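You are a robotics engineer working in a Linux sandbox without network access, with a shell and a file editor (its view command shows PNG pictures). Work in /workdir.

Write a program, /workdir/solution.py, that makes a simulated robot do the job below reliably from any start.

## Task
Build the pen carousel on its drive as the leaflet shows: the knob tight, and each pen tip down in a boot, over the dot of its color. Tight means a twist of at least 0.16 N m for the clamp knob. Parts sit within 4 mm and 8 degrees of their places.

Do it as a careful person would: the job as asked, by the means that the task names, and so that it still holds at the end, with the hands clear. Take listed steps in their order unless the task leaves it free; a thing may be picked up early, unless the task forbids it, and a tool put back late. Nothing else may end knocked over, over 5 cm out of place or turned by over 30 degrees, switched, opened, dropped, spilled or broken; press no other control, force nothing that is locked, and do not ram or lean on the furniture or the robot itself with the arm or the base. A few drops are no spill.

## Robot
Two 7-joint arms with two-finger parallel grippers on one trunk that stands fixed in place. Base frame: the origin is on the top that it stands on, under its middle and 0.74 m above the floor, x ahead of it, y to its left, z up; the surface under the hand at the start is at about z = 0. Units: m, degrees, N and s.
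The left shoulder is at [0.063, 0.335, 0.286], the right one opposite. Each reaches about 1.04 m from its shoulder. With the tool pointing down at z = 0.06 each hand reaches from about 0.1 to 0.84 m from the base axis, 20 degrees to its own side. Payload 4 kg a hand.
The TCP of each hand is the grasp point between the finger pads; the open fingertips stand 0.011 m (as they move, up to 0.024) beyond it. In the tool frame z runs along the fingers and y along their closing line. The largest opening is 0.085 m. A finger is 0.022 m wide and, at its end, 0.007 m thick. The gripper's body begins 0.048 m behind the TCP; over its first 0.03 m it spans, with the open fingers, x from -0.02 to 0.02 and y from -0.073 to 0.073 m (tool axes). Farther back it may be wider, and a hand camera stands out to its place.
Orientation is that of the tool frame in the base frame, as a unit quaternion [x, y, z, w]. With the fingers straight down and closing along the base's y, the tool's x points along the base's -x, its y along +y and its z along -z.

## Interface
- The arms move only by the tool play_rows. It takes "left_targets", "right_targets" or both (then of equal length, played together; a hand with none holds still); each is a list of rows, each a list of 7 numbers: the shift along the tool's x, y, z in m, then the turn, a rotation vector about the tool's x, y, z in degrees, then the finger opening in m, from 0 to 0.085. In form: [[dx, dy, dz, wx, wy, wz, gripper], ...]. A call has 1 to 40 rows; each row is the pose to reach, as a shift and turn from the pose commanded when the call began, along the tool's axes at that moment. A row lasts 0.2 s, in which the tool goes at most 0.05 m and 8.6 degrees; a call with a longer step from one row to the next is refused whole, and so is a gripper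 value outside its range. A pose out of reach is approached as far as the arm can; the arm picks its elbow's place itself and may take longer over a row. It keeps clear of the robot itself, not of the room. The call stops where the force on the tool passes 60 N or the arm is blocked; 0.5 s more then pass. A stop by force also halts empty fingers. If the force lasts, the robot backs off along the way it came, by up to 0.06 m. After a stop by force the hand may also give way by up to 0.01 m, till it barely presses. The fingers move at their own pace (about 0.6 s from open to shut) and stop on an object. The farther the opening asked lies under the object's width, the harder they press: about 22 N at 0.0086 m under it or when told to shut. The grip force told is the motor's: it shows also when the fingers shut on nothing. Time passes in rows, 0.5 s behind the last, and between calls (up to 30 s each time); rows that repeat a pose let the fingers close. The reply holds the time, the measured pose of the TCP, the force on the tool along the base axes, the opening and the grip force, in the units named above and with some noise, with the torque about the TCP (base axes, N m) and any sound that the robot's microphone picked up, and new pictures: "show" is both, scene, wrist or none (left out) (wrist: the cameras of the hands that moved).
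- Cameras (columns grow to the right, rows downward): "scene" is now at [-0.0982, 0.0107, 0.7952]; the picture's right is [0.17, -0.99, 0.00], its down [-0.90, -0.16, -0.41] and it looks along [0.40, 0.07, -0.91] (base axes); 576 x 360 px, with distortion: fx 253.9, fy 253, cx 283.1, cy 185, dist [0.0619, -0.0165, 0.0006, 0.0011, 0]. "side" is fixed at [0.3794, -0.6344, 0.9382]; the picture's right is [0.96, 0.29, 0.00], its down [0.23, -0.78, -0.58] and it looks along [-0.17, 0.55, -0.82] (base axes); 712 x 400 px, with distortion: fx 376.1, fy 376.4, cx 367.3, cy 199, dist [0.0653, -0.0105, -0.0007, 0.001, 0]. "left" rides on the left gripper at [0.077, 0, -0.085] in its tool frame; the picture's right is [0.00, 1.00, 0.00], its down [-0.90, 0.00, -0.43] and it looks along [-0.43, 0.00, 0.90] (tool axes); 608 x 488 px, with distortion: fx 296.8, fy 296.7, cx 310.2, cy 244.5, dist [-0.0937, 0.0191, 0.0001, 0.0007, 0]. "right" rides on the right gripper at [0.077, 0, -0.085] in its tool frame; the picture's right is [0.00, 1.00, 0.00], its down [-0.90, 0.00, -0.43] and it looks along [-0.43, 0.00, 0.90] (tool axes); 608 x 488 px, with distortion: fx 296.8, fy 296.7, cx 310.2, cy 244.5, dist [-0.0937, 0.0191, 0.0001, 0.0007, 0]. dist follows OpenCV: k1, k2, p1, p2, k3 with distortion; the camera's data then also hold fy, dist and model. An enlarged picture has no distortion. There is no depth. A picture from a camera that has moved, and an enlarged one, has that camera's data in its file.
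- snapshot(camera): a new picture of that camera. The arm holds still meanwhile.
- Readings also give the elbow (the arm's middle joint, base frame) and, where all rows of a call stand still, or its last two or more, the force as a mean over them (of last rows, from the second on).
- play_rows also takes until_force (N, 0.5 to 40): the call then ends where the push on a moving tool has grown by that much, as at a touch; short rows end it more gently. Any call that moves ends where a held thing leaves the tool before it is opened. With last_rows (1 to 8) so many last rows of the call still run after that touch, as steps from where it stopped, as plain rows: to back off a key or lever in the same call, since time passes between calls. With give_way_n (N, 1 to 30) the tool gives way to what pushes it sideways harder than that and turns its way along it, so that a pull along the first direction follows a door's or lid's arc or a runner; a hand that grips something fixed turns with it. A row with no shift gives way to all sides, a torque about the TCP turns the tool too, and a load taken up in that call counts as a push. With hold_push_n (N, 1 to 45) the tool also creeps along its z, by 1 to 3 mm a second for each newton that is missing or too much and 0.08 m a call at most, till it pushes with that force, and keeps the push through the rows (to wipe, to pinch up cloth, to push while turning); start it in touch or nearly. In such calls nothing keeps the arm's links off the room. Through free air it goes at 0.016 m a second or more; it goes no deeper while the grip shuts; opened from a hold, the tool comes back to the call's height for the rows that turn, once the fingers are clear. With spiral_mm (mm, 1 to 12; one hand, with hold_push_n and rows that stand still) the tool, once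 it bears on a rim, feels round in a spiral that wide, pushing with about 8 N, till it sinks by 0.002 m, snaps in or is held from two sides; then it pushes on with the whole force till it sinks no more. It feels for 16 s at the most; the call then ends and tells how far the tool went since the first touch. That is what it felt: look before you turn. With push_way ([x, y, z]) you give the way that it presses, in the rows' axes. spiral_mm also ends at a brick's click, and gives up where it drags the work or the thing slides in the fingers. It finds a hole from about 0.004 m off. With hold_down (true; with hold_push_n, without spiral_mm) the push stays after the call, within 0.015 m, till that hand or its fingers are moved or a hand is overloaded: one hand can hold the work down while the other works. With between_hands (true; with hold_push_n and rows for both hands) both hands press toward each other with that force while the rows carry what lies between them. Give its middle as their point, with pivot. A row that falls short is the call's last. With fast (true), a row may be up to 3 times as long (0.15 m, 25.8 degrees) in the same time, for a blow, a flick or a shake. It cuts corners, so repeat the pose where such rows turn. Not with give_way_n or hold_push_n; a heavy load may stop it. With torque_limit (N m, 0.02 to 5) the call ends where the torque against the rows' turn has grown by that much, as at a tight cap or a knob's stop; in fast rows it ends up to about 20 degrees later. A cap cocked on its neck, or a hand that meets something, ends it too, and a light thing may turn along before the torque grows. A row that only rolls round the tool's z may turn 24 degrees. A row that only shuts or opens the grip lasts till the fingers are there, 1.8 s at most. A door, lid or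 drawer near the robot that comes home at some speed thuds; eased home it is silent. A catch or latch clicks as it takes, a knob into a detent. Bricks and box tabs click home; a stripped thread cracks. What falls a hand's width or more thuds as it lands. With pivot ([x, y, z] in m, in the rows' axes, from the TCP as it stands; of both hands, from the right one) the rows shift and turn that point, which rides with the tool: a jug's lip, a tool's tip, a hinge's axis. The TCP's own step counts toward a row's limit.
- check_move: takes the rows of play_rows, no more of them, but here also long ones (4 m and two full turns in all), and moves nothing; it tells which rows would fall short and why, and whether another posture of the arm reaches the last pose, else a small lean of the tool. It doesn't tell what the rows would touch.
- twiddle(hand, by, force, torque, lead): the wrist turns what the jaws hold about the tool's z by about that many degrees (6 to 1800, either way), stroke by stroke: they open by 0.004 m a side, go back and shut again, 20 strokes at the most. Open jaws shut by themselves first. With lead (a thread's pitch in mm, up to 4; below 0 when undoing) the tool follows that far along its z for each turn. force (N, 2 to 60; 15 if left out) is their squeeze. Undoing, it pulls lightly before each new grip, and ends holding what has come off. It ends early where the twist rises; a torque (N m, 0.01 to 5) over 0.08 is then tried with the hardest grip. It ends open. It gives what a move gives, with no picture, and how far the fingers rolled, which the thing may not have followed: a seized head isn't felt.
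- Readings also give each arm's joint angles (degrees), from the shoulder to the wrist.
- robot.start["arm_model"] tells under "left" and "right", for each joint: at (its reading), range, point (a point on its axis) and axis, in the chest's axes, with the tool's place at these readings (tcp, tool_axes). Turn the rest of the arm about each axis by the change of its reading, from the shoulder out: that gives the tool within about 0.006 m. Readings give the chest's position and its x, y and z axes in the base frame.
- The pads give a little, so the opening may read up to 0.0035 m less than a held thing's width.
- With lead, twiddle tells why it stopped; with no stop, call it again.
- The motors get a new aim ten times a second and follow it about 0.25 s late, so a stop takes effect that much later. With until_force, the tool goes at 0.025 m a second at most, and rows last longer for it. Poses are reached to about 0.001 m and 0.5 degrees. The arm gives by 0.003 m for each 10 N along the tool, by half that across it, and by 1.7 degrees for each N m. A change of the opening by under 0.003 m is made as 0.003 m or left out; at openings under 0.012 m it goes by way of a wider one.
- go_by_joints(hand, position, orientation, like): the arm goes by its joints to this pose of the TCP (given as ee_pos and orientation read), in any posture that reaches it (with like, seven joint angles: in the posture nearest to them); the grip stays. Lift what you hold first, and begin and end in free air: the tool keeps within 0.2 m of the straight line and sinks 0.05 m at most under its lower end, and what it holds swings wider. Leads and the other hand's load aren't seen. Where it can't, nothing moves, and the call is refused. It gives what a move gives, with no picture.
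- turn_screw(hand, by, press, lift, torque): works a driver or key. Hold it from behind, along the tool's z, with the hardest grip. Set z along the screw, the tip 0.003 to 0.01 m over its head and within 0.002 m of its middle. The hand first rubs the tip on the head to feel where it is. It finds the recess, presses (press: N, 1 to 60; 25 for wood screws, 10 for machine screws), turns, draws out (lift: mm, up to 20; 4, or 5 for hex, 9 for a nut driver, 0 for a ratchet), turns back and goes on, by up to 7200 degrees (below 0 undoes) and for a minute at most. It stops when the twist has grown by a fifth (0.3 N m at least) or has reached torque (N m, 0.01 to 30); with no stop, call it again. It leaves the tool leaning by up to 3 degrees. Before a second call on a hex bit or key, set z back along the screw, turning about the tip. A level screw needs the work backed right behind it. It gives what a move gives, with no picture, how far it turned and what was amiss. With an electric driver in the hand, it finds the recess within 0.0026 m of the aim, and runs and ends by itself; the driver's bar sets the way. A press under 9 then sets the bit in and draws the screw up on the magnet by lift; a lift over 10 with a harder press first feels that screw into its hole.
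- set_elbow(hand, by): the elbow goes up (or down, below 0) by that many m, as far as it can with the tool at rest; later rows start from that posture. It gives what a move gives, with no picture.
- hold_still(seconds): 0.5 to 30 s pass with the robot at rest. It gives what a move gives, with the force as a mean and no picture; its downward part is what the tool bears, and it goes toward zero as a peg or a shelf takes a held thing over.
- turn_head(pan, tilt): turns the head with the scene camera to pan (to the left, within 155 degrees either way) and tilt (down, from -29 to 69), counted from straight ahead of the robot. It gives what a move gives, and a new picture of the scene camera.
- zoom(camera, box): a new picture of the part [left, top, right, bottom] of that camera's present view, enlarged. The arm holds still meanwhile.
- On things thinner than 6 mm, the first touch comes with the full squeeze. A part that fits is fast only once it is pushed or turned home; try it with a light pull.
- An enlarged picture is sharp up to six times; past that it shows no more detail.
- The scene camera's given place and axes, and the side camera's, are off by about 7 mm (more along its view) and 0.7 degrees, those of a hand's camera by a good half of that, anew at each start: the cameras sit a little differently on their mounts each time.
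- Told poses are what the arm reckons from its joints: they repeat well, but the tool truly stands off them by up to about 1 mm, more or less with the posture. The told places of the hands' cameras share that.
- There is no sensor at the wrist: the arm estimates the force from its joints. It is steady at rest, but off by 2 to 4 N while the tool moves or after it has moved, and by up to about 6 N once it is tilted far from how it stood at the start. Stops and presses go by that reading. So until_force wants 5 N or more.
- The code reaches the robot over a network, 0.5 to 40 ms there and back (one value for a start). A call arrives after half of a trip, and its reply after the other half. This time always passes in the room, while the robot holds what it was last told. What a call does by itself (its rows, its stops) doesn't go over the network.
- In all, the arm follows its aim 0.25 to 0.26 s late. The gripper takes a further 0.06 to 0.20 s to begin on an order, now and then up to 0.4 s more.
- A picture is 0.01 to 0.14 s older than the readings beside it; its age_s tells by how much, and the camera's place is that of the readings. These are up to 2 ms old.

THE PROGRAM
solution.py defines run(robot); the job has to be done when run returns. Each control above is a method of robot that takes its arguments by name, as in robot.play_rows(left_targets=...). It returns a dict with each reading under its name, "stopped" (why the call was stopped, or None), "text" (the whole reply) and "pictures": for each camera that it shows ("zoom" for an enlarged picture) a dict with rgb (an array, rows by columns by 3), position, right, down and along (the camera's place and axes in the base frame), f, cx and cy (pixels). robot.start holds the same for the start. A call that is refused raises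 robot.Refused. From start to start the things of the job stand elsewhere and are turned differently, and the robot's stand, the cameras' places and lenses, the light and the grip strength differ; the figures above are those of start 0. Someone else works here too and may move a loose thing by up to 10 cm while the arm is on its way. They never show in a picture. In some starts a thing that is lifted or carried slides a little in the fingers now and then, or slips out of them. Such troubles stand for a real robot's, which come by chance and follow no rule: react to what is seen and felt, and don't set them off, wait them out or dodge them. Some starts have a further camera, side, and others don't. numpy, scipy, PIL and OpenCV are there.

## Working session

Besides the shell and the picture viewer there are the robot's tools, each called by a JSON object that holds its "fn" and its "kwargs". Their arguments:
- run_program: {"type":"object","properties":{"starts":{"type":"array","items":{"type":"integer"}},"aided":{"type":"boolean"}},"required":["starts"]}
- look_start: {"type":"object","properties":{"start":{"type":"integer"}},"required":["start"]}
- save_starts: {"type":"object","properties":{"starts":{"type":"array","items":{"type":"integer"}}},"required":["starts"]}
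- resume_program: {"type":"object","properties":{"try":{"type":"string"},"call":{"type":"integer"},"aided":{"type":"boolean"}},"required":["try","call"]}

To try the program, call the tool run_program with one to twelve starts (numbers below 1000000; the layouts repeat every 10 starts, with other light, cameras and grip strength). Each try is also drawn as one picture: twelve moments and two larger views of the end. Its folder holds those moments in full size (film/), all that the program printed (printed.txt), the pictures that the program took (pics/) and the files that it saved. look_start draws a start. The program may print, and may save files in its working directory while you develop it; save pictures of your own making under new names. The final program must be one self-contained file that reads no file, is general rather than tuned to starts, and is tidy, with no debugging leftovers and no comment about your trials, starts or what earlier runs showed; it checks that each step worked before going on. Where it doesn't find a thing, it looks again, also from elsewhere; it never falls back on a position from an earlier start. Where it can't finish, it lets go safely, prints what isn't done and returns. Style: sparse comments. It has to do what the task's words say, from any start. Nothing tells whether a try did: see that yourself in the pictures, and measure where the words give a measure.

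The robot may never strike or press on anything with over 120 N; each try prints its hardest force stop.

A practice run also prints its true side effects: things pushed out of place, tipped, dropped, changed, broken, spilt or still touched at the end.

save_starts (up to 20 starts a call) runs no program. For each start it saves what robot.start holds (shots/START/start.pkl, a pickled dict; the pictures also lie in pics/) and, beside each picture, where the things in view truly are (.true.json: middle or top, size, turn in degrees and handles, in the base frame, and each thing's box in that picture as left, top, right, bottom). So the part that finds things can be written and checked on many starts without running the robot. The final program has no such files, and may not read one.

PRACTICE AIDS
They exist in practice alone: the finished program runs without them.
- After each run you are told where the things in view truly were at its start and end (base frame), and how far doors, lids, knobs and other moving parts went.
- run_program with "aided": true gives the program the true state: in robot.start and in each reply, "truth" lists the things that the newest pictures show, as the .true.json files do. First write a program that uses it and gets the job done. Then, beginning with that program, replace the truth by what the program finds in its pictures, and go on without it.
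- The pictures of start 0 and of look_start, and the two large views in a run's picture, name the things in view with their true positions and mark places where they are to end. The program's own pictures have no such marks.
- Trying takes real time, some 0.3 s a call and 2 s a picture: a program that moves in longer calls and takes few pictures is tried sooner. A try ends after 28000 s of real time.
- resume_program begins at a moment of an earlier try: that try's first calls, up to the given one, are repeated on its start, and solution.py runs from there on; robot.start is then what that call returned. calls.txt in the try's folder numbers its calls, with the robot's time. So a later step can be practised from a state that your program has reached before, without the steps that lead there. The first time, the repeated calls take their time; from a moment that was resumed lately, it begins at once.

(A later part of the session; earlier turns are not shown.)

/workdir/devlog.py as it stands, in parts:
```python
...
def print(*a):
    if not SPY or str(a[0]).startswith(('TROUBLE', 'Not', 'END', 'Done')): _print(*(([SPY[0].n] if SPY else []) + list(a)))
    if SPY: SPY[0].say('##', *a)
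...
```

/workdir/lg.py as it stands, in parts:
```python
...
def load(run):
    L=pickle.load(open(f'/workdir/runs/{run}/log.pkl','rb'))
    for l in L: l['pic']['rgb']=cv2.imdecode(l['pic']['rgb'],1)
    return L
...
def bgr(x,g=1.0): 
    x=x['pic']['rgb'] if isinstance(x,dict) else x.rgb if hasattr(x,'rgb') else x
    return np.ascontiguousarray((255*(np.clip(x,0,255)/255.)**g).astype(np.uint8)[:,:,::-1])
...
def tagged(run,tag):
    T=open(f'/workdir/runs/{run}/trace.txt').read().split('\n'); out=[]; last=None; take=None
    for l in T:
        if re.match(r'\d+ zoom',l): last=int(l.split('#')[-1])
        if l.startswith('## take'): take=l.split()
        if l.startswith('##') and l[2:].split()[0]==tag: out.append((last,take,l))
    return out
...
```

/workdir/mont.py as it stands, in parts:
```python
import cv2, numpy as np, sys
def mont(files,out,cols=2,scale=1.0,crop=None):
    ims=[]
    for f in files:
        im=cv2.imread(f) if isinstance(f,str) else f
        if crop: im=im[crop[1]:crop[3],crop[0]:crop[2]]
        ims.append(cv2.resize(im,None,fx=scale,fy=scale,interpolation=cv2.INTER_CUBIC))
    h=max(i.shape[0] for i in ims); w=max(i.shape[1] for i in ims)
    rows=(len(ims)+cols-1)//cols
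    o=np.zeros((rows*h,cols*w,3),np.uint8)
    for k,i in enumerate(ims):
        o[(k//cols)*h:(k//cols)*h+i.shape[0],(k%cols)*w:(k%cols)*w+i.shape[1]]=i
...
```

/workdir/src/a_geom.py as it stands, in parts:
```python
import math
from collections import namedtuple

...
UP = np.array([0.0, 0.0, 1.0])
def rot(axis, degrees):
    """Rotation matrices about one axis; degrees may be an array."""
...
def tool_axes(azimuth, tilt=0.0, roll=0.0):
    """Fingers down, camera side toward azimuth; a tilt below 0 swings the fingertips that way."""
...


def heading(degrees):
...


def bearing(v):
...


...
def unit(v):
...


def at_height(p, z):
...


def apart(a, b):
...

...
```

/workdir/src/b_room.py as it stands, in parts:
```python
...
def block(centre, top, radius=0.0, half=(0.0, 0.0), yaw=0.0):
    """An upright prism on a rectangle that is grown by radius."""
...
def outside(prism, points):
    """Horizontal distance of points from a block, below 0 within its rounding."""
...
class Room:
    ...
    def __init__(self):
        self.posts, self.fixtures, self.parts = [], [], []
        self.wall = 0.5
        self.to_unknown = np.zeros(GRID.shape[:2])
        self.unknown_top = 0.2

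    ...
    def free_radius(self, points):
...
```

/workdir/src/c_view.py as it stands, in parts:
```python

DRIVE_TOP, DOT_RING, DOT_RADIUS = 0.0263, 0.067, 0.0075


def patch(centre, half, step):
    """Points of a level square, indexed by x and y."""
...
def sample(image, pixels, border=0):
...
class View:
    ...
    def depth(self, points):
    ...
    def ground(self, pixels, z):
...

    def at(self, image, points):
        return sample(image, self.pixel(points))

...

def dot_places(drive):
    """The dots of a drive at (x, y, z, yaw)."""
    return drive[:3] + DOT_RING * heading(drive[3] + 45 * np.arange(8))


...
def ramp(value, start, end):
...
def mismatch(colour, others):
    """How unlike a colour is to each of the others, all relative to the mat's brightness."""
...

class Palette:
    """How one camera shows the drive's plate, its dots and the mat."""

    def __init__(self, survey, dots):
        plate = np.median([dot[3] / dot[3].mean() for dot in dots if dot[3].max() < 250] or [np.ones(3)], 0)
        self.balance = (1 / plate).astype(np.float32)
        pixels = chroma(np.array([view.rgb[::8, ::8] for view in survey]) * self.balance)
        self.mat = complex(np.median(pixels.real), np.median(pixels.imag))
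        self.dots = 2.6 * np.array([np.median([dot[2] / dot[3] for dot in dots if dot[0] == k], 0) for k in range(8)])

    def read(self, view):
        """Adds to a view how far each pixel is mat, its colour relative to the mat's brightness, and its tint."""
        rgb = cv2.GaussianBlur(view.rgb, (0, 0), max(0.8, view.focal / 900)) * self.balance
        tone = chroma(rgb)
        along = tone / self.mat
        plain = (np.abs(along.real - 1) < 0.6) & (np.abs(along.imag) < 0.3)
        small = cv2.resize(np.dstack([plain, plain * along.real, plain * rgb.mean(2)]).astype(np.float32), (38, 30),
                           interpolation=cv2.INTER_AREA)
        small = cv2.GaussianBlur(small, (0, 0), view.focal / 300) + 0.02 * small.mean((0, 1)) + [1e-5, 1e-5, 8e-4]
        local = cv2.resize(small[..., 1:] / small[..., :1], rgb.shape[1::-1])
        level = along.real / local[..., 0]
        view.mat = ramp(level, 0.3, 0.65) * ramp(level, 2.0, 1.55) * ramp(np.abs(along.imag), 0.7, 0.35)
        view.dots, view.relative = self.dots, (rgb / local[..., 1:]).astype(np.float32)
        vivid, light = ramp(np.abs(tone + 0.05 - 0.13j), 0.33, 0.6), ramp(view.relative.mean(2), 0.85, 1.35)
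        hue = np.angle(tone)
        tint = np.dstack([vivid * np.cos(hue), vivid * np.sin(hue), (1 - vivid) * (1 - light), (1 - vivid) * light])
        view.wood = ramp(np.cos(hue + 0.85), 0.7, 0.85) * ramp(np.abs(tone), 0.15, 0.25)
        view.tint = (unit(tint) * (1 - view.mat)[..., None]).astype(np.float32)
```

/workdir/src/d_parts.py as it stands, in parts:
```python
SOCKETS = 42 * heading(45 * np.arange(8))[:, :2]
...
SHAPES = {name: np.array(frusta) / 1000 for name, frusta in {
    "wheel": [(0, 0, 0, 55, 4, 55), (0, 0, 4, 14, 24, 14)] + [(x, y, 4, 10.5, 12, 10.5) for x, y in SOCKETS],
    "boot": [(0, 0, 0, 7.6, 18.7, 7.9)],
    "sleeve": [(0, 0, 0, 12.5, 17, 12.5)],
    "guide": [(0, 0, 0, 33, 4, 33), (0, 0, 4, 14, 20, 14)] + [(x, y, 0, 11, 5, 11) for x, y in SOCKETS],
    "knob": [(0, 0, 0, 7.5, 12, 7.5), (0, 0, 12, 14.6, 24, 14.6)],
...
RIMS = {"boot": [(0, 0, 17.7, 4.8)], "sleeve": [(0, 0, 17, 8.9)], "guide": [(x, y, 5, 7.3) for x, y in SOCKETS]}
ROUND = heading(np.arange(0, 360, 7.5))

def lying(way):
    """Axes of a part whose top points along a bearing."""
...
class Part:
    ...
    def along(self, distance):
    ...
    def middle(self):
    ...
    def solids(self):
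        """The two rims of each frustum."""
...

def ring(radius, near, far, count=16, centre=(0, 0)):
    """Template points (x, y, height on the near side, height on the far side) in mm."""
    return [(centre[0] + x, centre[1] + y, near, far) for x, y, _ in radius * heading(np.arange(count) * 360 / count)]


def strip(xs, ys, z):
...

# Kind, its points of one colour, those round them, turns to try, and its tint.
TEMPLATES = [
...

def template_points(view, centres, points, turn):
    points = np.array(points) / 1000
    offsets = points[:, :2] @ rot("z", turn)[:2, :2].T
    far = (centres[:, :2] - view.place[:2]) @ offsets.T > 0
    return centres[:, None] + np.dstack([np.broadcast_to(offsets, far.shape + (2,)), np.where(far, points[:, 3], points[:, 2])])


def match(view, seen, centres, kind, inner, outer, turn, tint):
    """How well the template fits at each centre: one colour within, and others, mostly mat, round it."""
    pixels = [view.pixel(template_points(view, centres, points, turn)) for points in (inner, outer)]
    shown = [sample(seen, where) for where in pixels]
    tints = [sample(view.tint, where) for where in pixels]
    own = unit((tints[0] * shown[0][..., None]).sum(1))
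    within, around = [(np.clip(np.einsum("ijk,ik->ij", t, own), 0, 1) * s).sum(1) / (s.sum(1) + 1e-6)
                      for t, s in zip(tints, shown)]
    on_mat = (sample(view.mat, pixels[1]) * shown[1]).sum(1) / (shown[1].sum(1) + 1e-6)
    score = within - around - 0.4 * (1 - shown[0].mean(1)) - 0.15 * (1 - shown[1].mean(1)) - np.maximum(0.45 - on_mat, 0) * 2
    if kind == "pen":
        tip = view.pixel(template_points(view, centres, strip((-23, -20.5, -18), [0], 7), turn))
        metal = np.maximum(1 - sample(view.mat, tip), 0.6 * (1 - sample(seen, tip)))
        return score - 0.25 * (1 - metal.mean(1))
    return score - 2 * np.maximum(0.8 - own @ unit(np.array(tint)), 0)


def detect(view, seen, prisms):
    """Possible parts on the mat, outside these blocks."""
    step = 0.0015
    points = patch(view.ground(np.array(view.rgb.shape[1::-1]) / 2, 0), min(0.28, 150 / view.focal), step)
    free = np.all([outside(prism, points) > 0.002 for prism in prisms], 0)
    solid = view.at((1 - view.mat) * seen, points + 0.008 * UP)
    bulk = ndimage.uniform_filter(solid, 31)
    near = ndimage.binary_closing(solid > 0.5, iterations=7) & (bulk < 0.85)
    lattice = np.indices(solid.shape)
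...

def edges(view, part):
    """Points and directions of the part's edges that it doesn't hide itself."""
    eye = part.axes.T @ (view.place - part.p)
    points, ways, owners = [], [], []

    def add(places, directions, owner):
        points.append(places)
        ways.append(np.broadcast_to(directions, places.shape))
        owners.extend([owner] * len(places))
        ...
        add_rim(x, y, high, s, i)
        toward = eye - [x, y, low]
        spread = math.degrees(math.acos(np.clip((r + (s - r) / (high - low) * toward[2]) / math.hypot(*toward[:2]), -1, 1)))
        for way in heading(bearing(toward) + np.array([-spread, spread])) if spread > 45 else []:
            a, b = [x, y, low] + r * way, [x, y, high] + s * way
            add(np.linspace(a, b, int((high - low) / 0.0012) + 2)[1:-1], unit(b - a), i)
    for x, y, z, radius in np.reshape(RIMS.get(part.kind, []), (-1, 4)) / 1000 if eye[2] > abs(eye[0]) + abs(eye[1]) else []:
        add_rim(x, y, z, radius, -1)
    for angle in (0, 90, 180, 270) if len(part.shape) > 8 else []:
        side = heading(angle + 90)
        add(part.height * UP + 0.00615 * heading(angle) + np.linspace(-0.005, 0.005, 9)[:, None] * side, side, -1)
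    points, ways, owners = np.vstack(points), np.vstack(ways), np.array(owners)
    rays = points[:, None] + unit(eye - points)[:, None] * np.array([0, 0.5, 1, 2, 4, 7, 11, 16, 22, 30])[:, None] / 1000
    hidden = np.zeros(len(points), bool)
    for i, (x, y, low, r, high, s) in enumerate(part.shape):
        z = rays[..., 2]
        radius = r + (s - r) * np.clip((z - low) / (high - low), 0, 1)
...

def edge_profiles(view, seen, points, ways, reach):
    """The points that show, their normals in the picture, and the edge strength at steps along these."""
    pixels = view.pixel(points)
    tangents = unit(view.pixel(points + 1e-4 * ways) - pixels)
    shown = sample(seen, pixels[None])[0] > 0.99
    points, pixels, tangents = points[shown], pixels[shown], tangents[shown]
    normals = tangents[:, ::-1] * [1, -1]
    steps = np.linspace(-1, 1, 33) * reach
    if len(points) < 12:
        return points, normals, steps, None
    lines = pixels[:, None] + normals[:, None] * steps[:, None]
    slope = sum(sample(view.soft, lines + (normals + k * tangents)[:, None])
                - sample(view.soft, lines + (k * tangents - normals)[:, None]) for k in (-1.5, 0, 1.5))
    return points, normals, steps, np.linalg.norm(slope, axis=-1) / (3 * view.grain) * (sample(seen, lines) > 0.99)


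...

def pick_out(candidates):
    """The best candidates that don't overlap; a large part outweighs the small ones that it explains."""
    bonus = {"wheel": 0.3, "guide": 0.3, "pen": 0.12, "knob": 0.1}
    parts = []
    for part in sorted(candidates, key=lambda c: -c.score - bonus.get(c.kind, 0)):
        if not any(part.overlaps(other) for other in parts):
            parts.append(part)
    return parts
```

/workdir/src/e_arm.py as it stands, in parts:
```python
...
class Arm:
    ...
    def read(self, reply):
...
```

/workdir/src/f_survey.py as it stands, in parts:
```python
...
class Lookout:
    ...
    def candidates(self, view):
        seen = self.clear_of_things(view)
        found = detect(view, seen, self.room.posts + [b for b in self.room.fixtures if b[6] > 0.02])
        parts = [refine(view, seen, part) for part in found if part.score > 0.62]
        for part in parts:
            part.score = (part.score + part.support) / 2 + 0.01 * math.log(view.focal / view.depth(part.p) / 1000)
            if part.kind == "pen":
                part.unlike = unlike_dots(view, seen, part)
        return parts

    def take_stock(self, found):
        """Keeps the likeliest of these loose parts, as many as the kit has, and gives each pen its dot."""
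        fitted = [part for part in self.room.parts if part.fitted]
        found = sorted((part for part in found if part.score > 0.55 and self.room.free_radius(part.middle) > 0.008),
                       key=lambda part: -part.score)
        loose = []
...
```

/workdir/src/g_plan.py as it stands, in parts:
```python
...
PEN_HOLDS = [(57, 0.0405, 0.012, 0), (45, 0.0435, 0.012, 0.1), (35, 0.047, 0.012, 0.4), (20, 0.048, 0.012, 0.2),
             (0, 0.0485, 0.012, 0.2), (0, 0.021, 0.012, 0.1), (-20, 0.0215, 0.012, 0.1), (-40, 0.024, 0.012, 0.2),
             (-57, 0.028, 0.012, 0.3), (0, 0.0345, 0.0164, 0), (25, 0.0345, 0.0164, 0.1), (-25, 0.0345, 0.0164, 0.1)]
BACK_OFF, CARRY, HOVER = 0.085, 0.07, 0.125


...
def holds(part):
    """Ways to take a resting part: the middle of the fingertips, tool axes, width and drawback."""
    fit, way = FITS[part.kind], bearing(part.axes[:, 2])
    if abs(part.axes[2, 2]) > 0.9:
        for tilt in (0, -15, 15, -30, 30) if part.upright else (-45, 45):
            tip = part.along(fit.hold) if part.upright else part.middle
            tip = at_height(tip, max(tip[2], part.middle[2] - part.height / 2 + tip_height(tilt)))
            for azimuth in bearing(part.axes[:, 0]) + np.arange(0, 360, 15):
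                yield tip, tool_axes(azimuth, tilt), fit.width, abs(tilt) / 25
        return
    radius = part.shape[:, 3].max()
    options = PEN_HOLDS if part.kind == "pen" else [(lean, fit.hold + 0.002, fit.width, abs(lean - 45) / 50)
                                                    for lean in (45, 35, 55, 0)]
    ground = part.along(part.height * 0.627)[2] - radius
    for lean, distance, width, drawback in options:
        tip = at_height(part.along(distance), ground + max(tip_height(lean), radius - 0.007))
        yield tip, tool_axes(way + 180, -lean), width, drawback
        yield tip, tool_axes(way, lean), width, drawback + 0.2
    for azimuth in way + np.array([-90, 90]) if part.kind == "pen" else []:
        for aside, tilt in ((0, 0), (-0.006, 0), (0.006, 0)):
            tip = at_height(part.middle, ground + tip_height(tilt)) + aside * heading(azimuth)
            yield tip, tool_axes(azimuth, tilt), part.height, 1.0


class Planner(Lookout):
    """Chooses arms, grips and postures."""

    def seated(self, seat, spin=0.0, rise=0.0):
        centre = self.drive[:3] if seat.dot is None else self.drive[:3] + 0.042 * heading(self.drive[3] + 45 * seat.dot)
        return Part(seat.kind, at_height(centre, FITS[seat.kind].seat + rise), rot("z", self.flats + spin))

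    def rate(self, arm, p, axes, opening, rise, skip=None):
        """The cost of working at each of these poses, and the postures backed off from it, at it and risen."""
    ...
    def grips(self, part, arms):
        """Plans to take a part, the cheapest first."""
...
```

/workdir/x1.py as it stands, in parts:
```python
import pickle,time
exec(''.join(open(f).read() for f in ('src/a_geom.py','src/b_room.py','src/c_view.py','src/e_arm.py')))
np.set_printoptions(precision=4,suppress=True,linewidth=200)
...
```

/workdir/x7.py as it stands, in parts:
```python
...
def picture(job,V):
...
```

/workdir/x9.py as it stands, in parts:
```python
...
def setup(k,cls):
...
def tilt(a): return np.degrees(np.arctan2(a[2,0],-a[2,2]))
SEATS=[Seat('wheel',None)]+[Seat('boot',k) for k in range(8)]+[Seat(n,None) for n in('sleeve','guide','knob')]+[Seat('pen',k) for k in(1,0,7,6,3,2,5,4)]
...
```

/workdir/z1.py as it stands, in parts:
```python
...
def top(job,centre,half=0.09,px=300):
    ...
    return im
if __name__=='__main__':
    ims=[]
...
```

View /workdir/v/a.png

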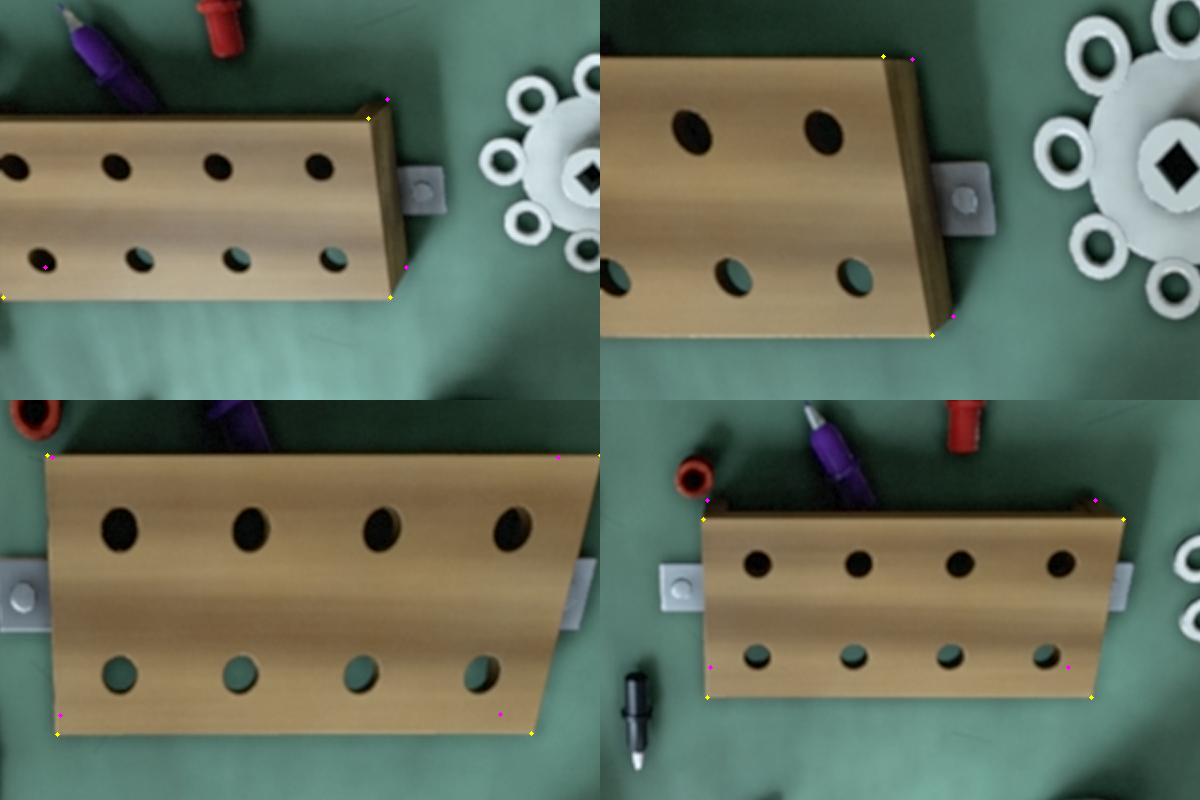

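```bash
cd /workdir && python - <<'E'
import re
s=open('src/g_plan.py').read()
s=s.replace("""             (0, 0.0485, 0.012, 0.2), (0, 0.021, 0.012, 0.1), (-20, 0.0215, 0.012, 0.1), (-40, 0.024, 0.012, 0.2),
             (-57, 0.028, 0.012, 0.3), (0, 0.0345, 0.0164, 0), (25, 0.0345, 0.0164, 0.1), (-25, 0.0345, 0.0164, 0.1)]
""","""             (0, 0.0485, 0.012, 0.2), (0, 0.021, 0.012, 0.1), (-20, 0.0215, 0.012, 0.1), (-40, 0.024, 0.012, 0.2),
             (-57, 0.028, 0.012, 0.3), (0, 0.0345, 0.0164, 0), (25, 0.0345, 0.0164, 0.1), (-25, 0.0345, 0.0164, 0.1),
             (0, 0.058, 0.012, 0.8), (0, 0.011, 0.012, 0.8), (-30, 0.014, 0.012, 0.8), (0, 0.0, 0.006, 2.0)]
""")
a=s.index("    for azimuth in way + np.array([-90, 90])"); b=s.index("class Planner")
s=s[:a]+'''    if part.kind == "pen":
        # The fingertips rest on the barrel and pinch the rim of the collar.
        for axes in tool_axes(way + np.array([[-90], [90]]), np.arange(-45, 46, 15)).reshape(-1, 3, 3):
            for aside in (0, -0.005, 0.005):
                tip = part.along(0.0345) - 0.0056 * axes[:, 2] + aside * axes[:, 0]
                yield tip, axes, 0.003, 1.5 + abs(axes[2, 0]) + 60 * abs(aside)


'''+s[b:]
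open('src/g_plan.py','w').write(s)
E
cat > z4.py <<'E'
# planner coverage on strewn parts
from z1 import *
def strew(job,kind,rng):
    rack=job.room.fixtures[7]
    while True:
        c=np.array([rack[0]+.04,rack[1]+.09,0]) if kind in('pen','knob','sleeve','guide') else at_height(job.drive,0)+[0,.1,0]
        c=c+.29*np.sqrt(rng.uniform())*heading(rng.uniform(0,360)); way=rng.uniform(0,360)
        mk=lambda c:Part('pen',c+.0082*UP-.0275*heading(way),lying(way)) if kind=='pen' else Part(kind,c,rot('z',way))
        def clear(c,m,under=0):
            pts=np.vstack(mk(c).solids()); bl=job.room.posts+job.room.fixtures
            if under:
                bl=[b for b in bl if b is not rack]+[block(np.array(rack[:2])+[0,s*.085],.03,0,(.005,.042),90) for s in(-1,1)]+[block(rack,.03,0,(.09,.042-under),90)]
            return min(outside(b,pts).min() for b in bl)>m and job.room.free_radius(pts).min()>.02 and c[0]>0
        if not clear(c,.015): continue
        if kind=='pen':
            d=heading(way+90)*rng.choice([-1,1])
            for _ in range(int(rng.uniform(0,45))):
                if not clear(c+.001*d,0.0003,.025): break
                c=c+.001*d
        return mk(c)
if __name__=='__main__':
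    kind,n=sys.argv[1],int(sys.argv[2]); rng=np.random.default_rng(1); ims=[]; costs=[]; t=time.time()
    for k in map(int,sys.argv[3:]):
        job=setup(k,Planner); job.room.parts=[]
        for seat in SEATS[:12]*(kind=='pen'):
            x=job.seated(seat); x.fitted=True; job.room.parts.append(x)
        for i in range(n):
            p=strew(job,kind,rng); job.room.parts.append(p); g=job.grips(p,job.arms); costs.append((g[0].cost,g[0].width) if g else (99,0))
            if not g:
                im=top(job,p.middle,.12,240); cv2.putText(im,'L%d %s'%(k,p.middle[:2].round(2)),(5,15),0,.5,(255,255,255)); ims.append(im)
            job.room.parts.remove(p)
    c=np.array(costs); print(len(c),'none',(c[:,0]==99).sum(),'>3',(c[:,0]>3).sum(),'collar',(c[:,1]==.003).sum(),'nib',(c[:,1]==.006).sum(),'%.2fs each'%((time.time()-t)/len(c)))
    if ims:
        ims=ims[:20]; ims+=[ims[0]*0]*(-len(ims)%5)
        cv2.imwrite('v/a.png',np.vstack([np.hstack(ims[i:i+5]) for i in range(0,len(ims),5)]))
E
python z4.py pen 60 0 2 6 8
```

```text
240 none 1 >3 3 collar 12 nib 0 0.19s each
```

View /workdir/v/a.png

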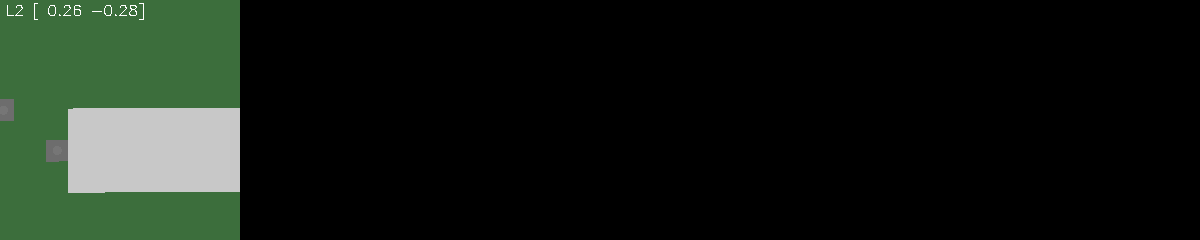

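```bash
cd /workdir && cat > z5.py <<'E'
from z1 import *
for k in (0,1,2,3,5,6,7,8,9):
    job=setup(k,Planner)
    for p in job.room.parts:
        g=job.grips(p,job.arms)
        if not g or g[0].cost>2.2:
            print(k,p.kind,p.dot,p.middle.round(3),g and (round(g[0].cost,1),g[0].arm.name,g[0].width,round(g[0].opening,3),round(tilt(g[0].axes))))
E
python z5.py & (python z4.py boot 40 0 2 6 8; python z4.py guide 25 2 6; python z4.py knob 40 2 6; python z4.py wheel 25 2 6;); wait
```

```text
160 none 0 >3 0 collar 0 nib 0 0.17s each
50 none 0 >3 0 collar 0 nib 0 0.15s each
80 none 0 >3 0 collar 0 nib 0 0.13s each
50 none 0 >3 0 collar 0 nib 0 0.18s each
0 pen 6 [ 0.293 -0.088  0.007] (np.float64(3.6), 'left', 0.003, 0.015, -30)
0 pen 4 [ 0.305 -0.112  0.008] []
1 pen 6 [ 0.011 -0.219  0.01 ] (np.float64(2.4), 'left', 0.012, 0.024, 0)
2 pen 6 [ 0.176 -0.098  0.009] (np.float64(3.9), 'left', 0.003, 0.01, 0)
5 pen 1 [ 0.225 -0.005  0.008] (np.float64(3.0), 'left', 0.003, 0.015, 0)
5 pen 5 [ 0.21  -0.316  0.01 ] (np.float64(3.0), 'right', 0.012, 0.019, -40)
5 pen 3 [ 0.24  -0.378  0.008] (np.float64(2.5), 'right', 0.003, 0.015, -30)
7 pen 7 [ 0.018 -0.103  0.009] (np.float64(2.3), 'left', 0.012, 0.024, -20)
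7 pen 1 [ 0.154 -0.355  0.008] (np.float64(4.1), 'left', 0.003, 0.01, 30)
7 pen 0 [ 0.18  -0.422  0.007] (np.float64(2.7), 'right', 0.003, 0.015, -30)
7 pen 2 [ 0.017 -0.236  0.009] (np.float64(3.0), 'right', 0.003, 0.015, 45)
8 pen 7 [ 0.515 -0.276  0.009] (np.float64(2.5), 'right', 0.003, 0.015, -15)
8 pen 4 [ 0.25  -0.433  0.008] (np.float64(2.5), 'right', 0.003, 0.015, -30)
9 pen 6 [ 0.408 -0.073  0.008] (np.float64(2.6), 'left', 0.012, 0.019, 0)
```

```bash
cd /workdir && grep -h "twid" runs/014_start4[36]/trace.txt | sed -e 's/  */ /g' | cut -c1-420; cat > z6.py <<'E'
from lg import *
L=load('014_start48'); ims=[]
for i,tk,l in tagged('014_start48','track'):
    th=[x for x in L[i]['truth'] or [] if 'boot' in x['name'] and x['tilt']>20 and x['centre'][2]<.02 and apart(x['centre'],L[i]['read']['ee_pos'])<.06]
    if th: print(i,l,[(x['centre'],x['tilt']) for x in th]); ims.append(bgr(L[i],.8)[94:394,154:454])
ims.append(bgr(L[21],.8)[94:394,154:454])
mont(ims[:8],'v/a.png',4)
E
python z6.py
```

```text
246 twid r 450+64.0 [ 0.3161 -0.0252 0.1302] q [ 77 29 39 112 -24 48 -126] F [0.6, -1.1, 0.1] w 0.0443 0.1 {'by': 900, 'force': 15, 'torque': 0.3, 'lead': 1} fingers rolled: 900.0 strokes: 6
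247 twid r 511+61.5 [ 0.3157 -0.0254 0.1292] q [ 94 40 68 113 -44 58 -175] F [0.4, -0.7, -1.0] w 0.045 0.2 {'by': 900, 'force': 15, 'torque': 0.3, 'lead': 1} fingers rolled: 790.0 strokes: 5
248 twid r 563+52.2 [ 0.3163 -0.0255 0.1283] q [ 70 27 29 112 -19 45 -81] F [0.0, -1.3, 0.2] w 0.045 0.1 {'by': 900, 'force': 15, 'torque': 0.3, 'lead': 1} the twist at the wrist rose to the torque asked for fingers rolled: 450.0 strokes: 5
254 twid r 461+64.8 [ 0.3159 -0.1256 0.1307] q [ 82 26 59 124 -32 47 -113] F [1.2, -1.1, -1.2] w 0.0448 0.0 {'by': 900, 'force': 15, 'torque': 0.3, 'lead': 1} fingers rolled: 900.0 strokes: 6
255 twid r 523+62.2 [ 0.3161 -0.1253 0.129 ] q [ 93 49 91 125 -54 70 -175] F [-0.7, -1.4, -1.1] w 0.0448 0.1 {'by': 900, 'force': 15, 'torque': 0.3, 'lead': 1} fingers rolled: 810.0 strokes: 6
256 twid r 586+63.2 [ 0.3158 -0.1251 0.128 ] q [ 64 21 34 124 -19 41 -41] F [0.6, -0.2, -1.0] w 0.0448 0.0 {'by': 900, 'force': 15, 'torque': 0.3, 'lead': 1} the twist at the wrist rose to the torque asked for fingers rolled: 449.0 strokes: 6
23 ##    track boot [1.6837 0.6432 0.    ] 0.4 [([0.284, 0.251, 0.008], 90)]
25 ##    track boot [1.1319 1.3037 0.    ] 0.34 [([0.284, 0.251, 0.008], 90)]
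27 ##    track boot [-2.3243 -0.8511  0.    ] 0.48 [([0.284, 0.251, 0.008], 90)]
29 ##    track boot [1.1822 1.7112 0.    ] 0.52 [([0.284, 0.251, 0.008], 90)]
60 ##    track boot [ 0.0489 -1.0913  0.    ] 0.46 [([0.248, 0.139, 0.008], 90)]
```

View /workdir/v/a.png

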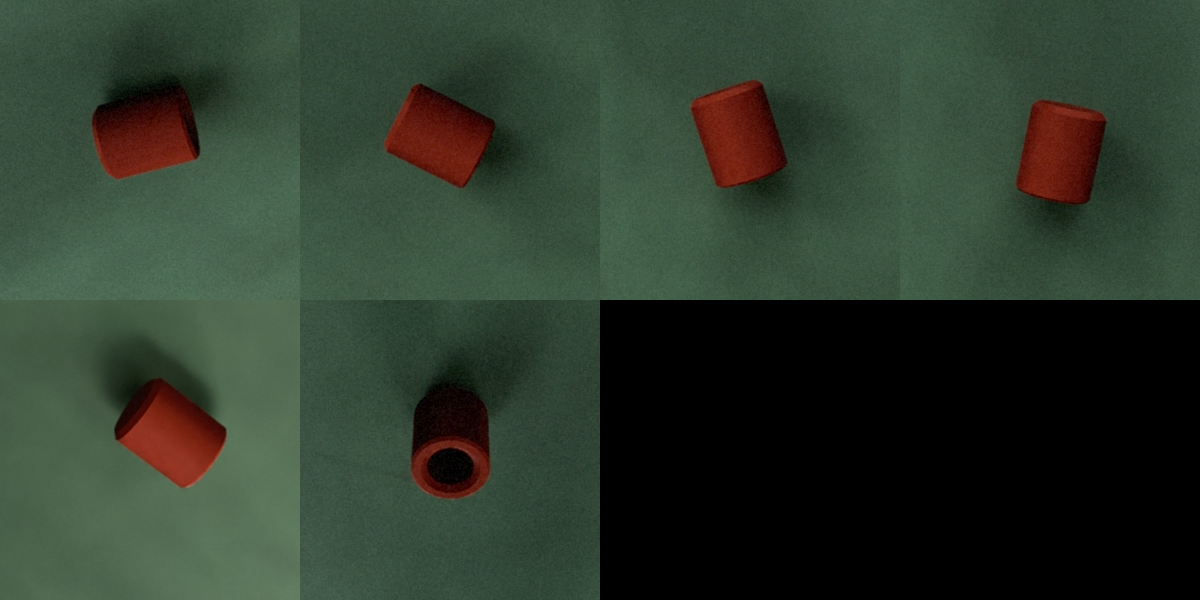

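```bash
cd /workdir && cp -r src src_ctx3
python - <<'E'
s=open('src/c_view.py').read()
a=s.index("    def at(self, image, points):"); b=s.index("def dot_places")
s=s[:a]+'''    def at(self, image, points, border=0):
        return sample(image, self.pixel(points), border)

    def cover(self, solids=()):
        """For each pixel the top of the hand or of the highest of these convex sets of points there, else -1."""
        tops = np.full(self.rgb.shape[:2], -1, np.float32)
        for points in sorted(solids, key=lambda points: points[:, 2].max()):
            points = points[self.depth(points) > 0.03]
            if len(points) > 2:
                outline = cv2.convexHull(np.round(np.clip(self.pixel(points), -1e4, 1e4)).astype(np.int32))
                cv2.fillConvexPoly(tops, outline, float(points[:, 2].max()))
        balls = self.hand[self.depth(self.hand[:, :3]) > 0.08]
        for pixel, radius in zip(self.pixel(balls[:, :3]), (balls[:, 3] + 0.0015) / self.depth(balls[:, :3])):
            cv2.circle(tops, tuple(np.round(pixel).astype(int).tolist()), int(radius * self.focal), HIDDEN, -1)
        return tops


'''+s[b:]
s=s.replace("DRIVE_TOP, DOT_RING, DOT_RADIUS = 0.0263, 0.067, 0.0075\n","DRIVE_TOP, DOT_RING, DOT_RADIUS = 0.0263, 0.067, 0.0075\nHIDDEN = 9.0\n")
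s=s.replace('''class Palette:''','''def tint_of(tone, brightness):
    """A unit vector of the hue's cosine and sine, darkness and paleness."""
    vivid, pale = ramp(np.abs(tone + 0.05 - 0.13j), 0.33, 0.6), ramp(brightness, 0.85, 1.35)
    hue = np.angle(tone)
    return unit(np.stack([vivid * np.cos(hue), vivid * np.sin(hue), (1 - vivid) * (1 - pale), (1 - vivid) * pale], -1))


class Palette:''')
a=s.index("        vivid, light = ramp(")
s=s[:a]+'''        view.wood = ramp(np.cos(np.angle(tone) + 0.85), 0.7, 0.85) * ramp(np.abs(tone), 0.15, 0.25)
        view.tint = (tint_of(tone, view.relative.mean(2)) * (1 - view.mat)[..., None]).astype(np.float32)
'''
open('src/c_view.py','w').write(s)

s=open('src/d_parts.py').read()
a=s.index("ROUND = heading"); b=s.index("def ring(")
s=s[:a]+'''TINTS = {kind: unit(np.array(tint)) for kind, tint in {
    "wheel": (-0.1, 0.4, 1, 0), "boot": (1, -0.12, 0, 0), "sleeve": (0, 0, 0.3, 1), "guide": (0, 0, 0, 1),
    "knob": (-0.1, 0.4, 1, 0), "rack": (0.66, -0.75, 0, 0)}.items()}
ROUND = heading(np.arange(0, 360, 7.5))
COLLAR = 0.0345


def lying(way):
    """Axes of a part whose top points along a bearing."""
    return rot("z", way) @ rot("y", 90)


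class Part:
    def __init__(self, kind, p, axes, dot=None):
        self.kind, self.p, self.axes, self.dot = kind, np.array(p, float), axes, dot
        self.shape = SHAPES[kind]
        self.height, self.radius, self.large = self.shape[:, 4].max(), self.shape[:, 3].max(), kind in ("wheel", "guide")
        self.score, self.support, self.fitted, self.unlike = 1.0, 0.0, False, None

    def along(self, distance):
        return self.p + distance * self.axes[:, 2]

    @property
    def middle(self):
        """The middle of the part; of a pen, that of its coloured barrel."""
        return self.along(COLLAR if self.kind == "pen" else self.height / 2)

    @property
    def upright(self):
        return self.axes[2, 2] > 0.9

    def place(self, points):
        return self.p + points @ self.axes.T

    def solids(self):
        """The two rims of each thin slice."""
        slices = []
        for x, y, low, r, high, s in self.shape:
            rims = np.linspace([x, y, low] + r * ROUND, [x, y, high] + s * ROUND, math.ceil((high - low) / 0.006) + 1)
            slices += [self.place(np.vstack(pair)) for pair in zip(rims, rims[1:])]
        return slices

    def blocks(self):
        flat = math.hypot(*self.axes[:2, 2])
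        prisms = []
        for x, y, low, r, high, s in self.shape:
            a, b = self.place(np.array([[x, y, low], [x, y, high]]))
            radius = max(r, s) if flat < 0.7 else (r + s) / 2
            top = max(a[2], b[2]) + radius * flat
            half, rounding = (apart(a, b) / 2, radius * (flat > 0.7)), radius * (flat <= 0.7)
            prisms.append(block((a + b) / 2, top, rounding, half, bearing(b - a)))
        return prisms

    def balls(self):
        balls = [(x, y, z, max(r, s)) for x, y, low, r, high, s in self.shape if r < 0.03
                 for z in np.linspace(low, high, 5)[1::2]]
        return np.column_stack([self.place(np.array(balls)[:, :3]), np.array(balls)[:, 3]])

    def core(self, share=0.6):
        """Points within the part's coloured body, at that share of its radius."""
        return self.place(np.array([[x, y, z] + share * min(r, s) * way for x, y, low, r, high, s in self.shape if r > 0.001
                                    for z in np.linspace(low + 0.001, high - 0.001, int((high - low) / 0.006) + 1)
                                    for way in ROUND[::8]]))

    def overlaps(self, other):
        return apart(self.middle, other.middle) < 0.11 and any(
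            (outside(prism, b.core()) <= 0).any() for a, b in ((self, other), (other, self)) for prism in a.blocks())

    def moved(self, p, axes):
        """The part carried along with a frame."""
        part = copy.copy(self)
        part.p, part.axes = p + axes @ self.p, axes @ self.axes
        return part

    def within(self, p, axes):
        """The part as seen from a frame."""
        return self.moved(-axes.T @ p, axes.T)

    def turned(self, axes, middle):
        """The part with these axes and that middle."""
        turn = axes @ self.axes.T
        return self.moved(middle - turn @ self.middle, turn)

    def flipped(self):
        return self.turned(self.axes @ rot("x", 180), self.middle)


'''+s[b:]
a=s.index("# Kind, its points"); b=s.index("def template_points")
s=s[:a]+'''# Kind, its points of one colour, those round them, and turns to try.
TEMPLATES = [
    ("wheel", ring(50, 2, 4) + ring(28, 4, 4, 8), ring(61, 0, 4, 24), [0]),
    ("guide", ring(28, 4, 4) + [p for c in SOCKETS for p in ring(8.7, 5, 5, 4, c)], ring(57, 0, 5, 24) + ring(42, 2, 2, 8),
     np.arange(0, 45, 5)),
    ("pen", strip(np.linspace(-11, 25, 10), (-3.5, 0, 3.5), 8.5) + strip([7], (-6.5, 6.5), 8.5),
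     strip((-15, -9, -3, 1, 14, 20, 25), (-9.5, 9.5), 8.5) + strip((-24, -19, 31, 33), (-4, 0, 4), 8.5), np.arange(0, 360, 12)),
    ("knob", ring(12, 11, 24) + ring(6, 24, 24, 6), ring(18.5, 6, 24), [0]),
    ("sleeve", ring(10.7, 17, 17), ring(15.5, 0, 17) + ring(5, 17, 17, 8), [0]),
    ("boot", ring(6.3, 3, 19, 8) + ring(6.7, 19, 19, 8), ring(11, 0, 19), [0])]


'''+s[b:]
s=s.replace("def match(view, seen, centres, kind, inner, outer, turn, tint):","def match(view, seen, centres, kind, inner, outer, turn):")
s=s.replace("own @ unit(np.array(tint))","own @ TINTS[kind]")
a=s.index("def detect("); b=s.index("def edges(")
s=s[:a]+'''def detect(view, cover, prisms, kinds=SHAPES):
    """Possible parts in their usual poses on the mat, outside these blocks."""
    seen = (cover < 0).astype(np.float32)
    points = patch(view.ground(np.array(view.rgb.shape[1::-1]) / 2, 0), min(0.28, 150 / view.focal), 0.0015)
    free = np.all([outside(prism, points) > 0.002 for prism in prisms], 0)
    solid = view.at((1 - view.mat) * seen, points + 0.008 * UP)
    bulk = ndimage.uniform_filter(solid, 31)
    near = ndimage.binary_closing(solid > 0.5, iterations=7) & (bulk < 0.85)
    lattice = np.indices(solid.shape)
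    found = []
    for kind, inner, outer, turns in TEMPLATES:
        model = Part(kind, 0.0082 * UP - 0.0275 * heading(0), lying(0)) if kind == "pen" else Part(kind, 0 * UP, np.eye(3))
        if model.large:
            cells = np.argwhere(free & (bulk > 0.75) & (ndimage.uniform_filter(solid, 85) < 0.85) & (lattice % 2 == 0).all(0))
        else:
            cells = np.argwhere(free & near & ((lattice.sum(0) % 2 == 0) | (len(turns) == 1)))
        if kind not in kinds or not len(cells):
            continue
        centres = points[tuple(cells.T)]
        scores = np.array([match(view, seen, centres, kind, inner, outer, turn) for turn in turns])
        best = scores.max(0)
        while best.max() > 0.62:
            i = best.argmax()
            found.append(model.moved(centres[i], rot("z", turns[scores[:, i].argmax()])))
            found[-1].score = best[i]
            best[np.linalg.norm(centres - centres[i], axis=1) < 1.3 * model.radius] = 0
    return found


'''+s[b:]
s=s.replace("for angle in (0, 90, 180, 270) if len(part.shape) > 8 else []:","for angle in (0, 90, 180, 270) if part.large else []:")
a=s.index("def edge_profiles"); b=s.index("def pick_out")
s=s[:a]+'''def edge_profiles(view, cover, points, ways, steps):
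    """The points that show, their normals in the picture, and the edge strength at these steps along them."""
    shown = view.at(cover, points[None], HIDDEN)[0] < points[:, 2] + 0.0015
    points, ways = points[shown], ways[shown]
    if len(points) < 12:
        return points, None, None
    pixels = view.pixel(points)
    tangents = unit(view.pixel(points + 1e-4 * ways) - pixels)
    normals = tangents[:, ::-1] * [1, -1]
    lines = pixels[:, None] + normals[:, None] * steps[:, None]
    slope = sum(sample(view.soft, lines + (normals + k * tangents)[:, None])
                - sample(view.soft, lines + (k * tangents - normals)[:, None]) for k in (-1.5, 0, 1.5))
    clear = sample(cover, lines, HIDDEN) < points[:, 2:] + 0.0015
    return points, normals, np.linalg.norm(slope, axis=-1) / (3 * view.grain) * clear


def fit_edges(sights, model, shifts, turns, pivot, reaches=(0.004, 0.002, 0.001, 0.0007)):
    """The shift and turn that lay a model's edges on those in the sights, and the share of them that agree.

    A sight is a view with its cover; model gives the edges for a view, shift and turn."""
    p, axes, support = np.zeros(3), np.eye(3), 0.0
    scales = [view.focal / view.depth(pivot) for view, _ in sights]
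    pixel = 1 / np.mean(scales)
    for reach in np.maximum(reaches, 3 * pixel):
        steps, centre = np.linspace(-reach, reach, 33), p + axes @ pivot
        slopes, strength = [], []
        for (view, cover), scale in zip(sights, scales):
            points, normals, profiles = edge_profiles(view, cover, *model(view, p, axes), steps * scale)
            if profiles is not None:
                motions = [np.broadcast_to(v, points.shape) for v in shifts] + [np.cross(w, points - centre) for w in turns]
                slopes.append(((view.pixel(points + 1e-4 * np.array(motions)) - view.pixel(points)) * normals).sum(2).T
                              / (1e-4 * scale))
                strength.append(profiles)
        if not slopes:
            return p, axes, 0.0
        slopes, strength = np.vstack(slopes), np.vstack(strength)
        peaks = (strength >= ndimage.maximum_filter1d(strength, 3, axis=1)) * strength ** 2 / (strength ** 2 + 16)
        peaks[:, [0, -1]] = 0
        x, stiff = np.zeros(slopes.shape[1]), np.diag([0.01] * len(shifts) + [2e-5] * len(turns))
        for width in reach * np.array([0.7, 0.5, 0.35, 0.25, 0.2, 0.2]):
            weights = peaks * np.exp(-0.5 * ((steps - (slopes @ x)[:, None]) / max(width, 0.8 * pixel)) ** 2)
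            weights /= weights.sum(1, keepdims=True) + 0.1
            x = np.linalg.solve(slopes.T * weights.sum(1) @ slopes + stiff, slopes.T @ weights @ steps)
        turn = Rotation.from_rotvec(x[len(shifts):] @ np.reshape(turns, (-1, 3))).as_matrix()
        p, axes = centre + x[:len(shifts)] @ np.array(shifts) + turn @ (p - centre), turn @ axes
        near = np.abs(steps - (slopes @ x)[:, None]) < max(0.0005, 1.1 * pixel)
        support = float((peaks * near).max(1).mean())
    return p, axes, support


def fit_part(sights, part, shifts, turns=(), **options):
    p, axes, support = fit_edges(sights, lambda view, *pose: edges(view, part.moved(*pose)), shifts, turns, part.middle, **options)
    part = part.moved(p, axes)
    part.support = support
    return part


def turned_to_fit(view, cover, part):
    """A wheel or guide turned so that its sockets and its square hole lie on those in the picture."""
    def strength(angle):
        points, ways = edges(view, Part(part.kind, part.p, part.axes @ rot("z", angle)))
        off_axis = np.abs(np.linalg.norm(np.cross(points - part.p, part.axes[:, 2]), axis=1) - 0.042) < 0.0112
        profiles = edge_profiles(view, cover, points[off_axis], ways[off_axis], np.linspace(-1.5, 1.5, 7))[2]
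        return 0 if profiles is None else np.minimum(profiles.max(1), 6).mean()

    angle = max(np.arange(0, 45, 1.5), key=strength)
    round_hole = [part.place(part.height * UP + 0.0072 * heading(angle + a + np.arange(0, 360, 90))) for a in (0, 45)]
    flats, corners = [view.at(view.rgb, points[None]).mean() for points in round_hole]
    return part.turned(part.axes @ rot("z", angle + 45 * (flats < corners)), part.middle)


def refine(sights, part):
    """A resting part, shifted and turned level until it fits its edges."""
    level = np.eye(3)[:2]
    if abs(part.axes[2, 2]) < 0.9:
        return fit_part(sights, part, level, [UP, unit(np.cross(UP, part.axes[:, 2]))] if part.kind == "pen" else [UP])
    if not part.large:
        return fit_part(sights, part, level)
    part = turned_to_fit(*sights[0], fit_part(sights, part, level, reaches=(0.004, 0.002)))
    return fit_part(sights, part, level, [UP], reaches=(0.002, 0.001, 0.0007))


def openness(sights, boot):
    """Above 0 where the boot's top shows a hole or its bottom shows none, below 0 for the reverse."""
    votes = 0.0
    for view, _ in sights:
        facing = unit(view.place - boot.middle) @ boot.axes[:, 2]
        end = boot.height * (facing > 0) * UP
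        hole, wall = [np.median(view.at(view.rgb, boot.place(end + r * ROUND)[None])[..., 0]) + 3 for r in (0.0025, 0.0062)]
        votes += facing ** 3 * np.clip(4 * (0.75 - hole / wall), -1, 1)
    return votes


def unlike_dots(sights, pen):
    """How unlike the pen's barrel is to each dot."""
    unlike = []
    for view, cover in sights:
        aside = unit(np.cross(pen.axes[:, 2], view.place - pen.middle))
        points = pen.along(np.linspace(0.019, 0.052, 24)[:, None])[:, None] + np.outer([-0.003, 0, 0.003], aside)
        shown = view.at(cover, points, HIDDEN) < points[..., 2]
        unlike += [mismatch(np.median(view.at(view.relative, points)[shown], 0), view.dots)] if shown.any() else []
    return np.mean(unlike or [np.ones(8)], 0)


def locate(sights, likeness, part, spot, guesses):
    """A part near a spot, however it lies, from views of several sides with their maps of its colour; or None."""
    step, bulk = 0.002, 0.4 * part.radius
    grid = patch(at_height(spot, 0), 0.085, step)[:, :, None] + np.arange(-0.01, 0.125, step)[:, None] * UP
    volume = np.mean([view.at(like, grid, UNSURE) for (view, _), like in zip(sights, likeness)], 0) * (grid[..., 2] >= 0)

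    def agreement(points):
        cells = np.round((points - grid[0, 0, 0]) / step).astype(int)
        return volume.ravel()[np.ravel_multi_index(np.moveaxis(cells, -1, 0), volume.shape, "clip")].mean(-1)

    centres = grid.reshape(-1, 3)[np.argsort(-ndimage.gaussian_filter(volume, bulk / step).ravel())[:750:3]]
    frames = rot("z", 137.508 * np.arange(400)) @ rot("y", np.degrees(np.arccos(np.linspace(1, -1, 400))))
    skin = (part.core(0.85) - part.middle) @ part.axes
    scores = np.array([agreement(centres[:, None] + skin @ frame.T) for frame in frames])
    guesses = list(guesses)
    for _ in range(8 if part.large else 20):
        i, j = np.unravel_index(scores.argmax(), scores.shape)
        guesses.append(part.turned(frames[i], centres[j]))
        scores[np.ix_(frames[:, :, 2] @ frames[i, :, 2] > 0.92, np.linalg.norm(centres - centres[j], axis=1) < 2.5 * bulk)] = 0
    fits = []
    for guess in guesses:
        guess = fit_part(sights, guess, np.eye(3), guess.axes.T[:2], reaches=(0.005, 0.003, 0.002))
        guess = turned_to_fit(*sights[0], guess) if part.large else guess
        fits.append(fit_part(sights, guess, np.eye(3), guess.axes.T[:2 + part.large], reaches=(0.002, 0.001, 0.0007)))
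        fits[-1].score = agreement(fits[-1].core(0.85))
    best = max(fits, key=lambda fit: fit.support + fit.score)
    print("   locate", part.kind, best.middle, best.axes[:, 2].round(2), "support %.2f colour %.2f" % (best.support, best.score), "open %.2f" % openness(sights, best))  # DEV
    if best.support < 0.5 or best.score < 0.58:
        return None
    wrong_way = {"boot": openness(sights, best) < 0, "sleeve": best.axes[2, 2] < 0}.get(part.kind)
    return best.flipped() if wrong_way else best


'''+s[b:]
s=s.replace("COLLAR = 0.0345\n","COLLAR, UNSURE = 0.0345, 0.35\n")
open('src/d_parts.py','w').write(s)
s=open('src/a_geom.py').read().replace("import math\n","import copy\nimport math\n",1); open('src/a_geom.py','w').write(s)
s=open('src/b_room.py').read().replace("        self.posts, self.fixtures, self.parts = [], [], []\n        self.wall = 0.5\n","        self.posts, self.fixtures, self.parts = [], [], []\n        self.rack, self.wall = None, 0.5\n"); open('src/b_room.py','w').write(s)
E
grep -h "track" runs/014_start4[368]/trace.txt | awk '{print $3,$NF}' | sort | awk '{a[$1]=a[$1]" "$2} END{for(k in a)print k,a[k]}'
```

```text
guide  0.74 0.77
wheel  0.8 0.85 0.9
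pen  0.41 0.69 0.73 0.73 0.78 0.8 0.8 0.8 0.81 0.82 0.84 0.86 0.86 0.86 0.9
knob  0.82 0.86
boot  0.34 0.4 0.46 0.48 0.52 0.79 0.81 0.81 0.83 0.84 0.85 0.85 0.85 0.85 0.86 0.87 0.87 0.87 0.87 0.88 0.88 0.88 0.88 0.88 0.88 0.89 0.89 0.89 0.9 0.9 0.9 0.91 0.92 0.98
sleeve  0.8 0.82 0.92
```

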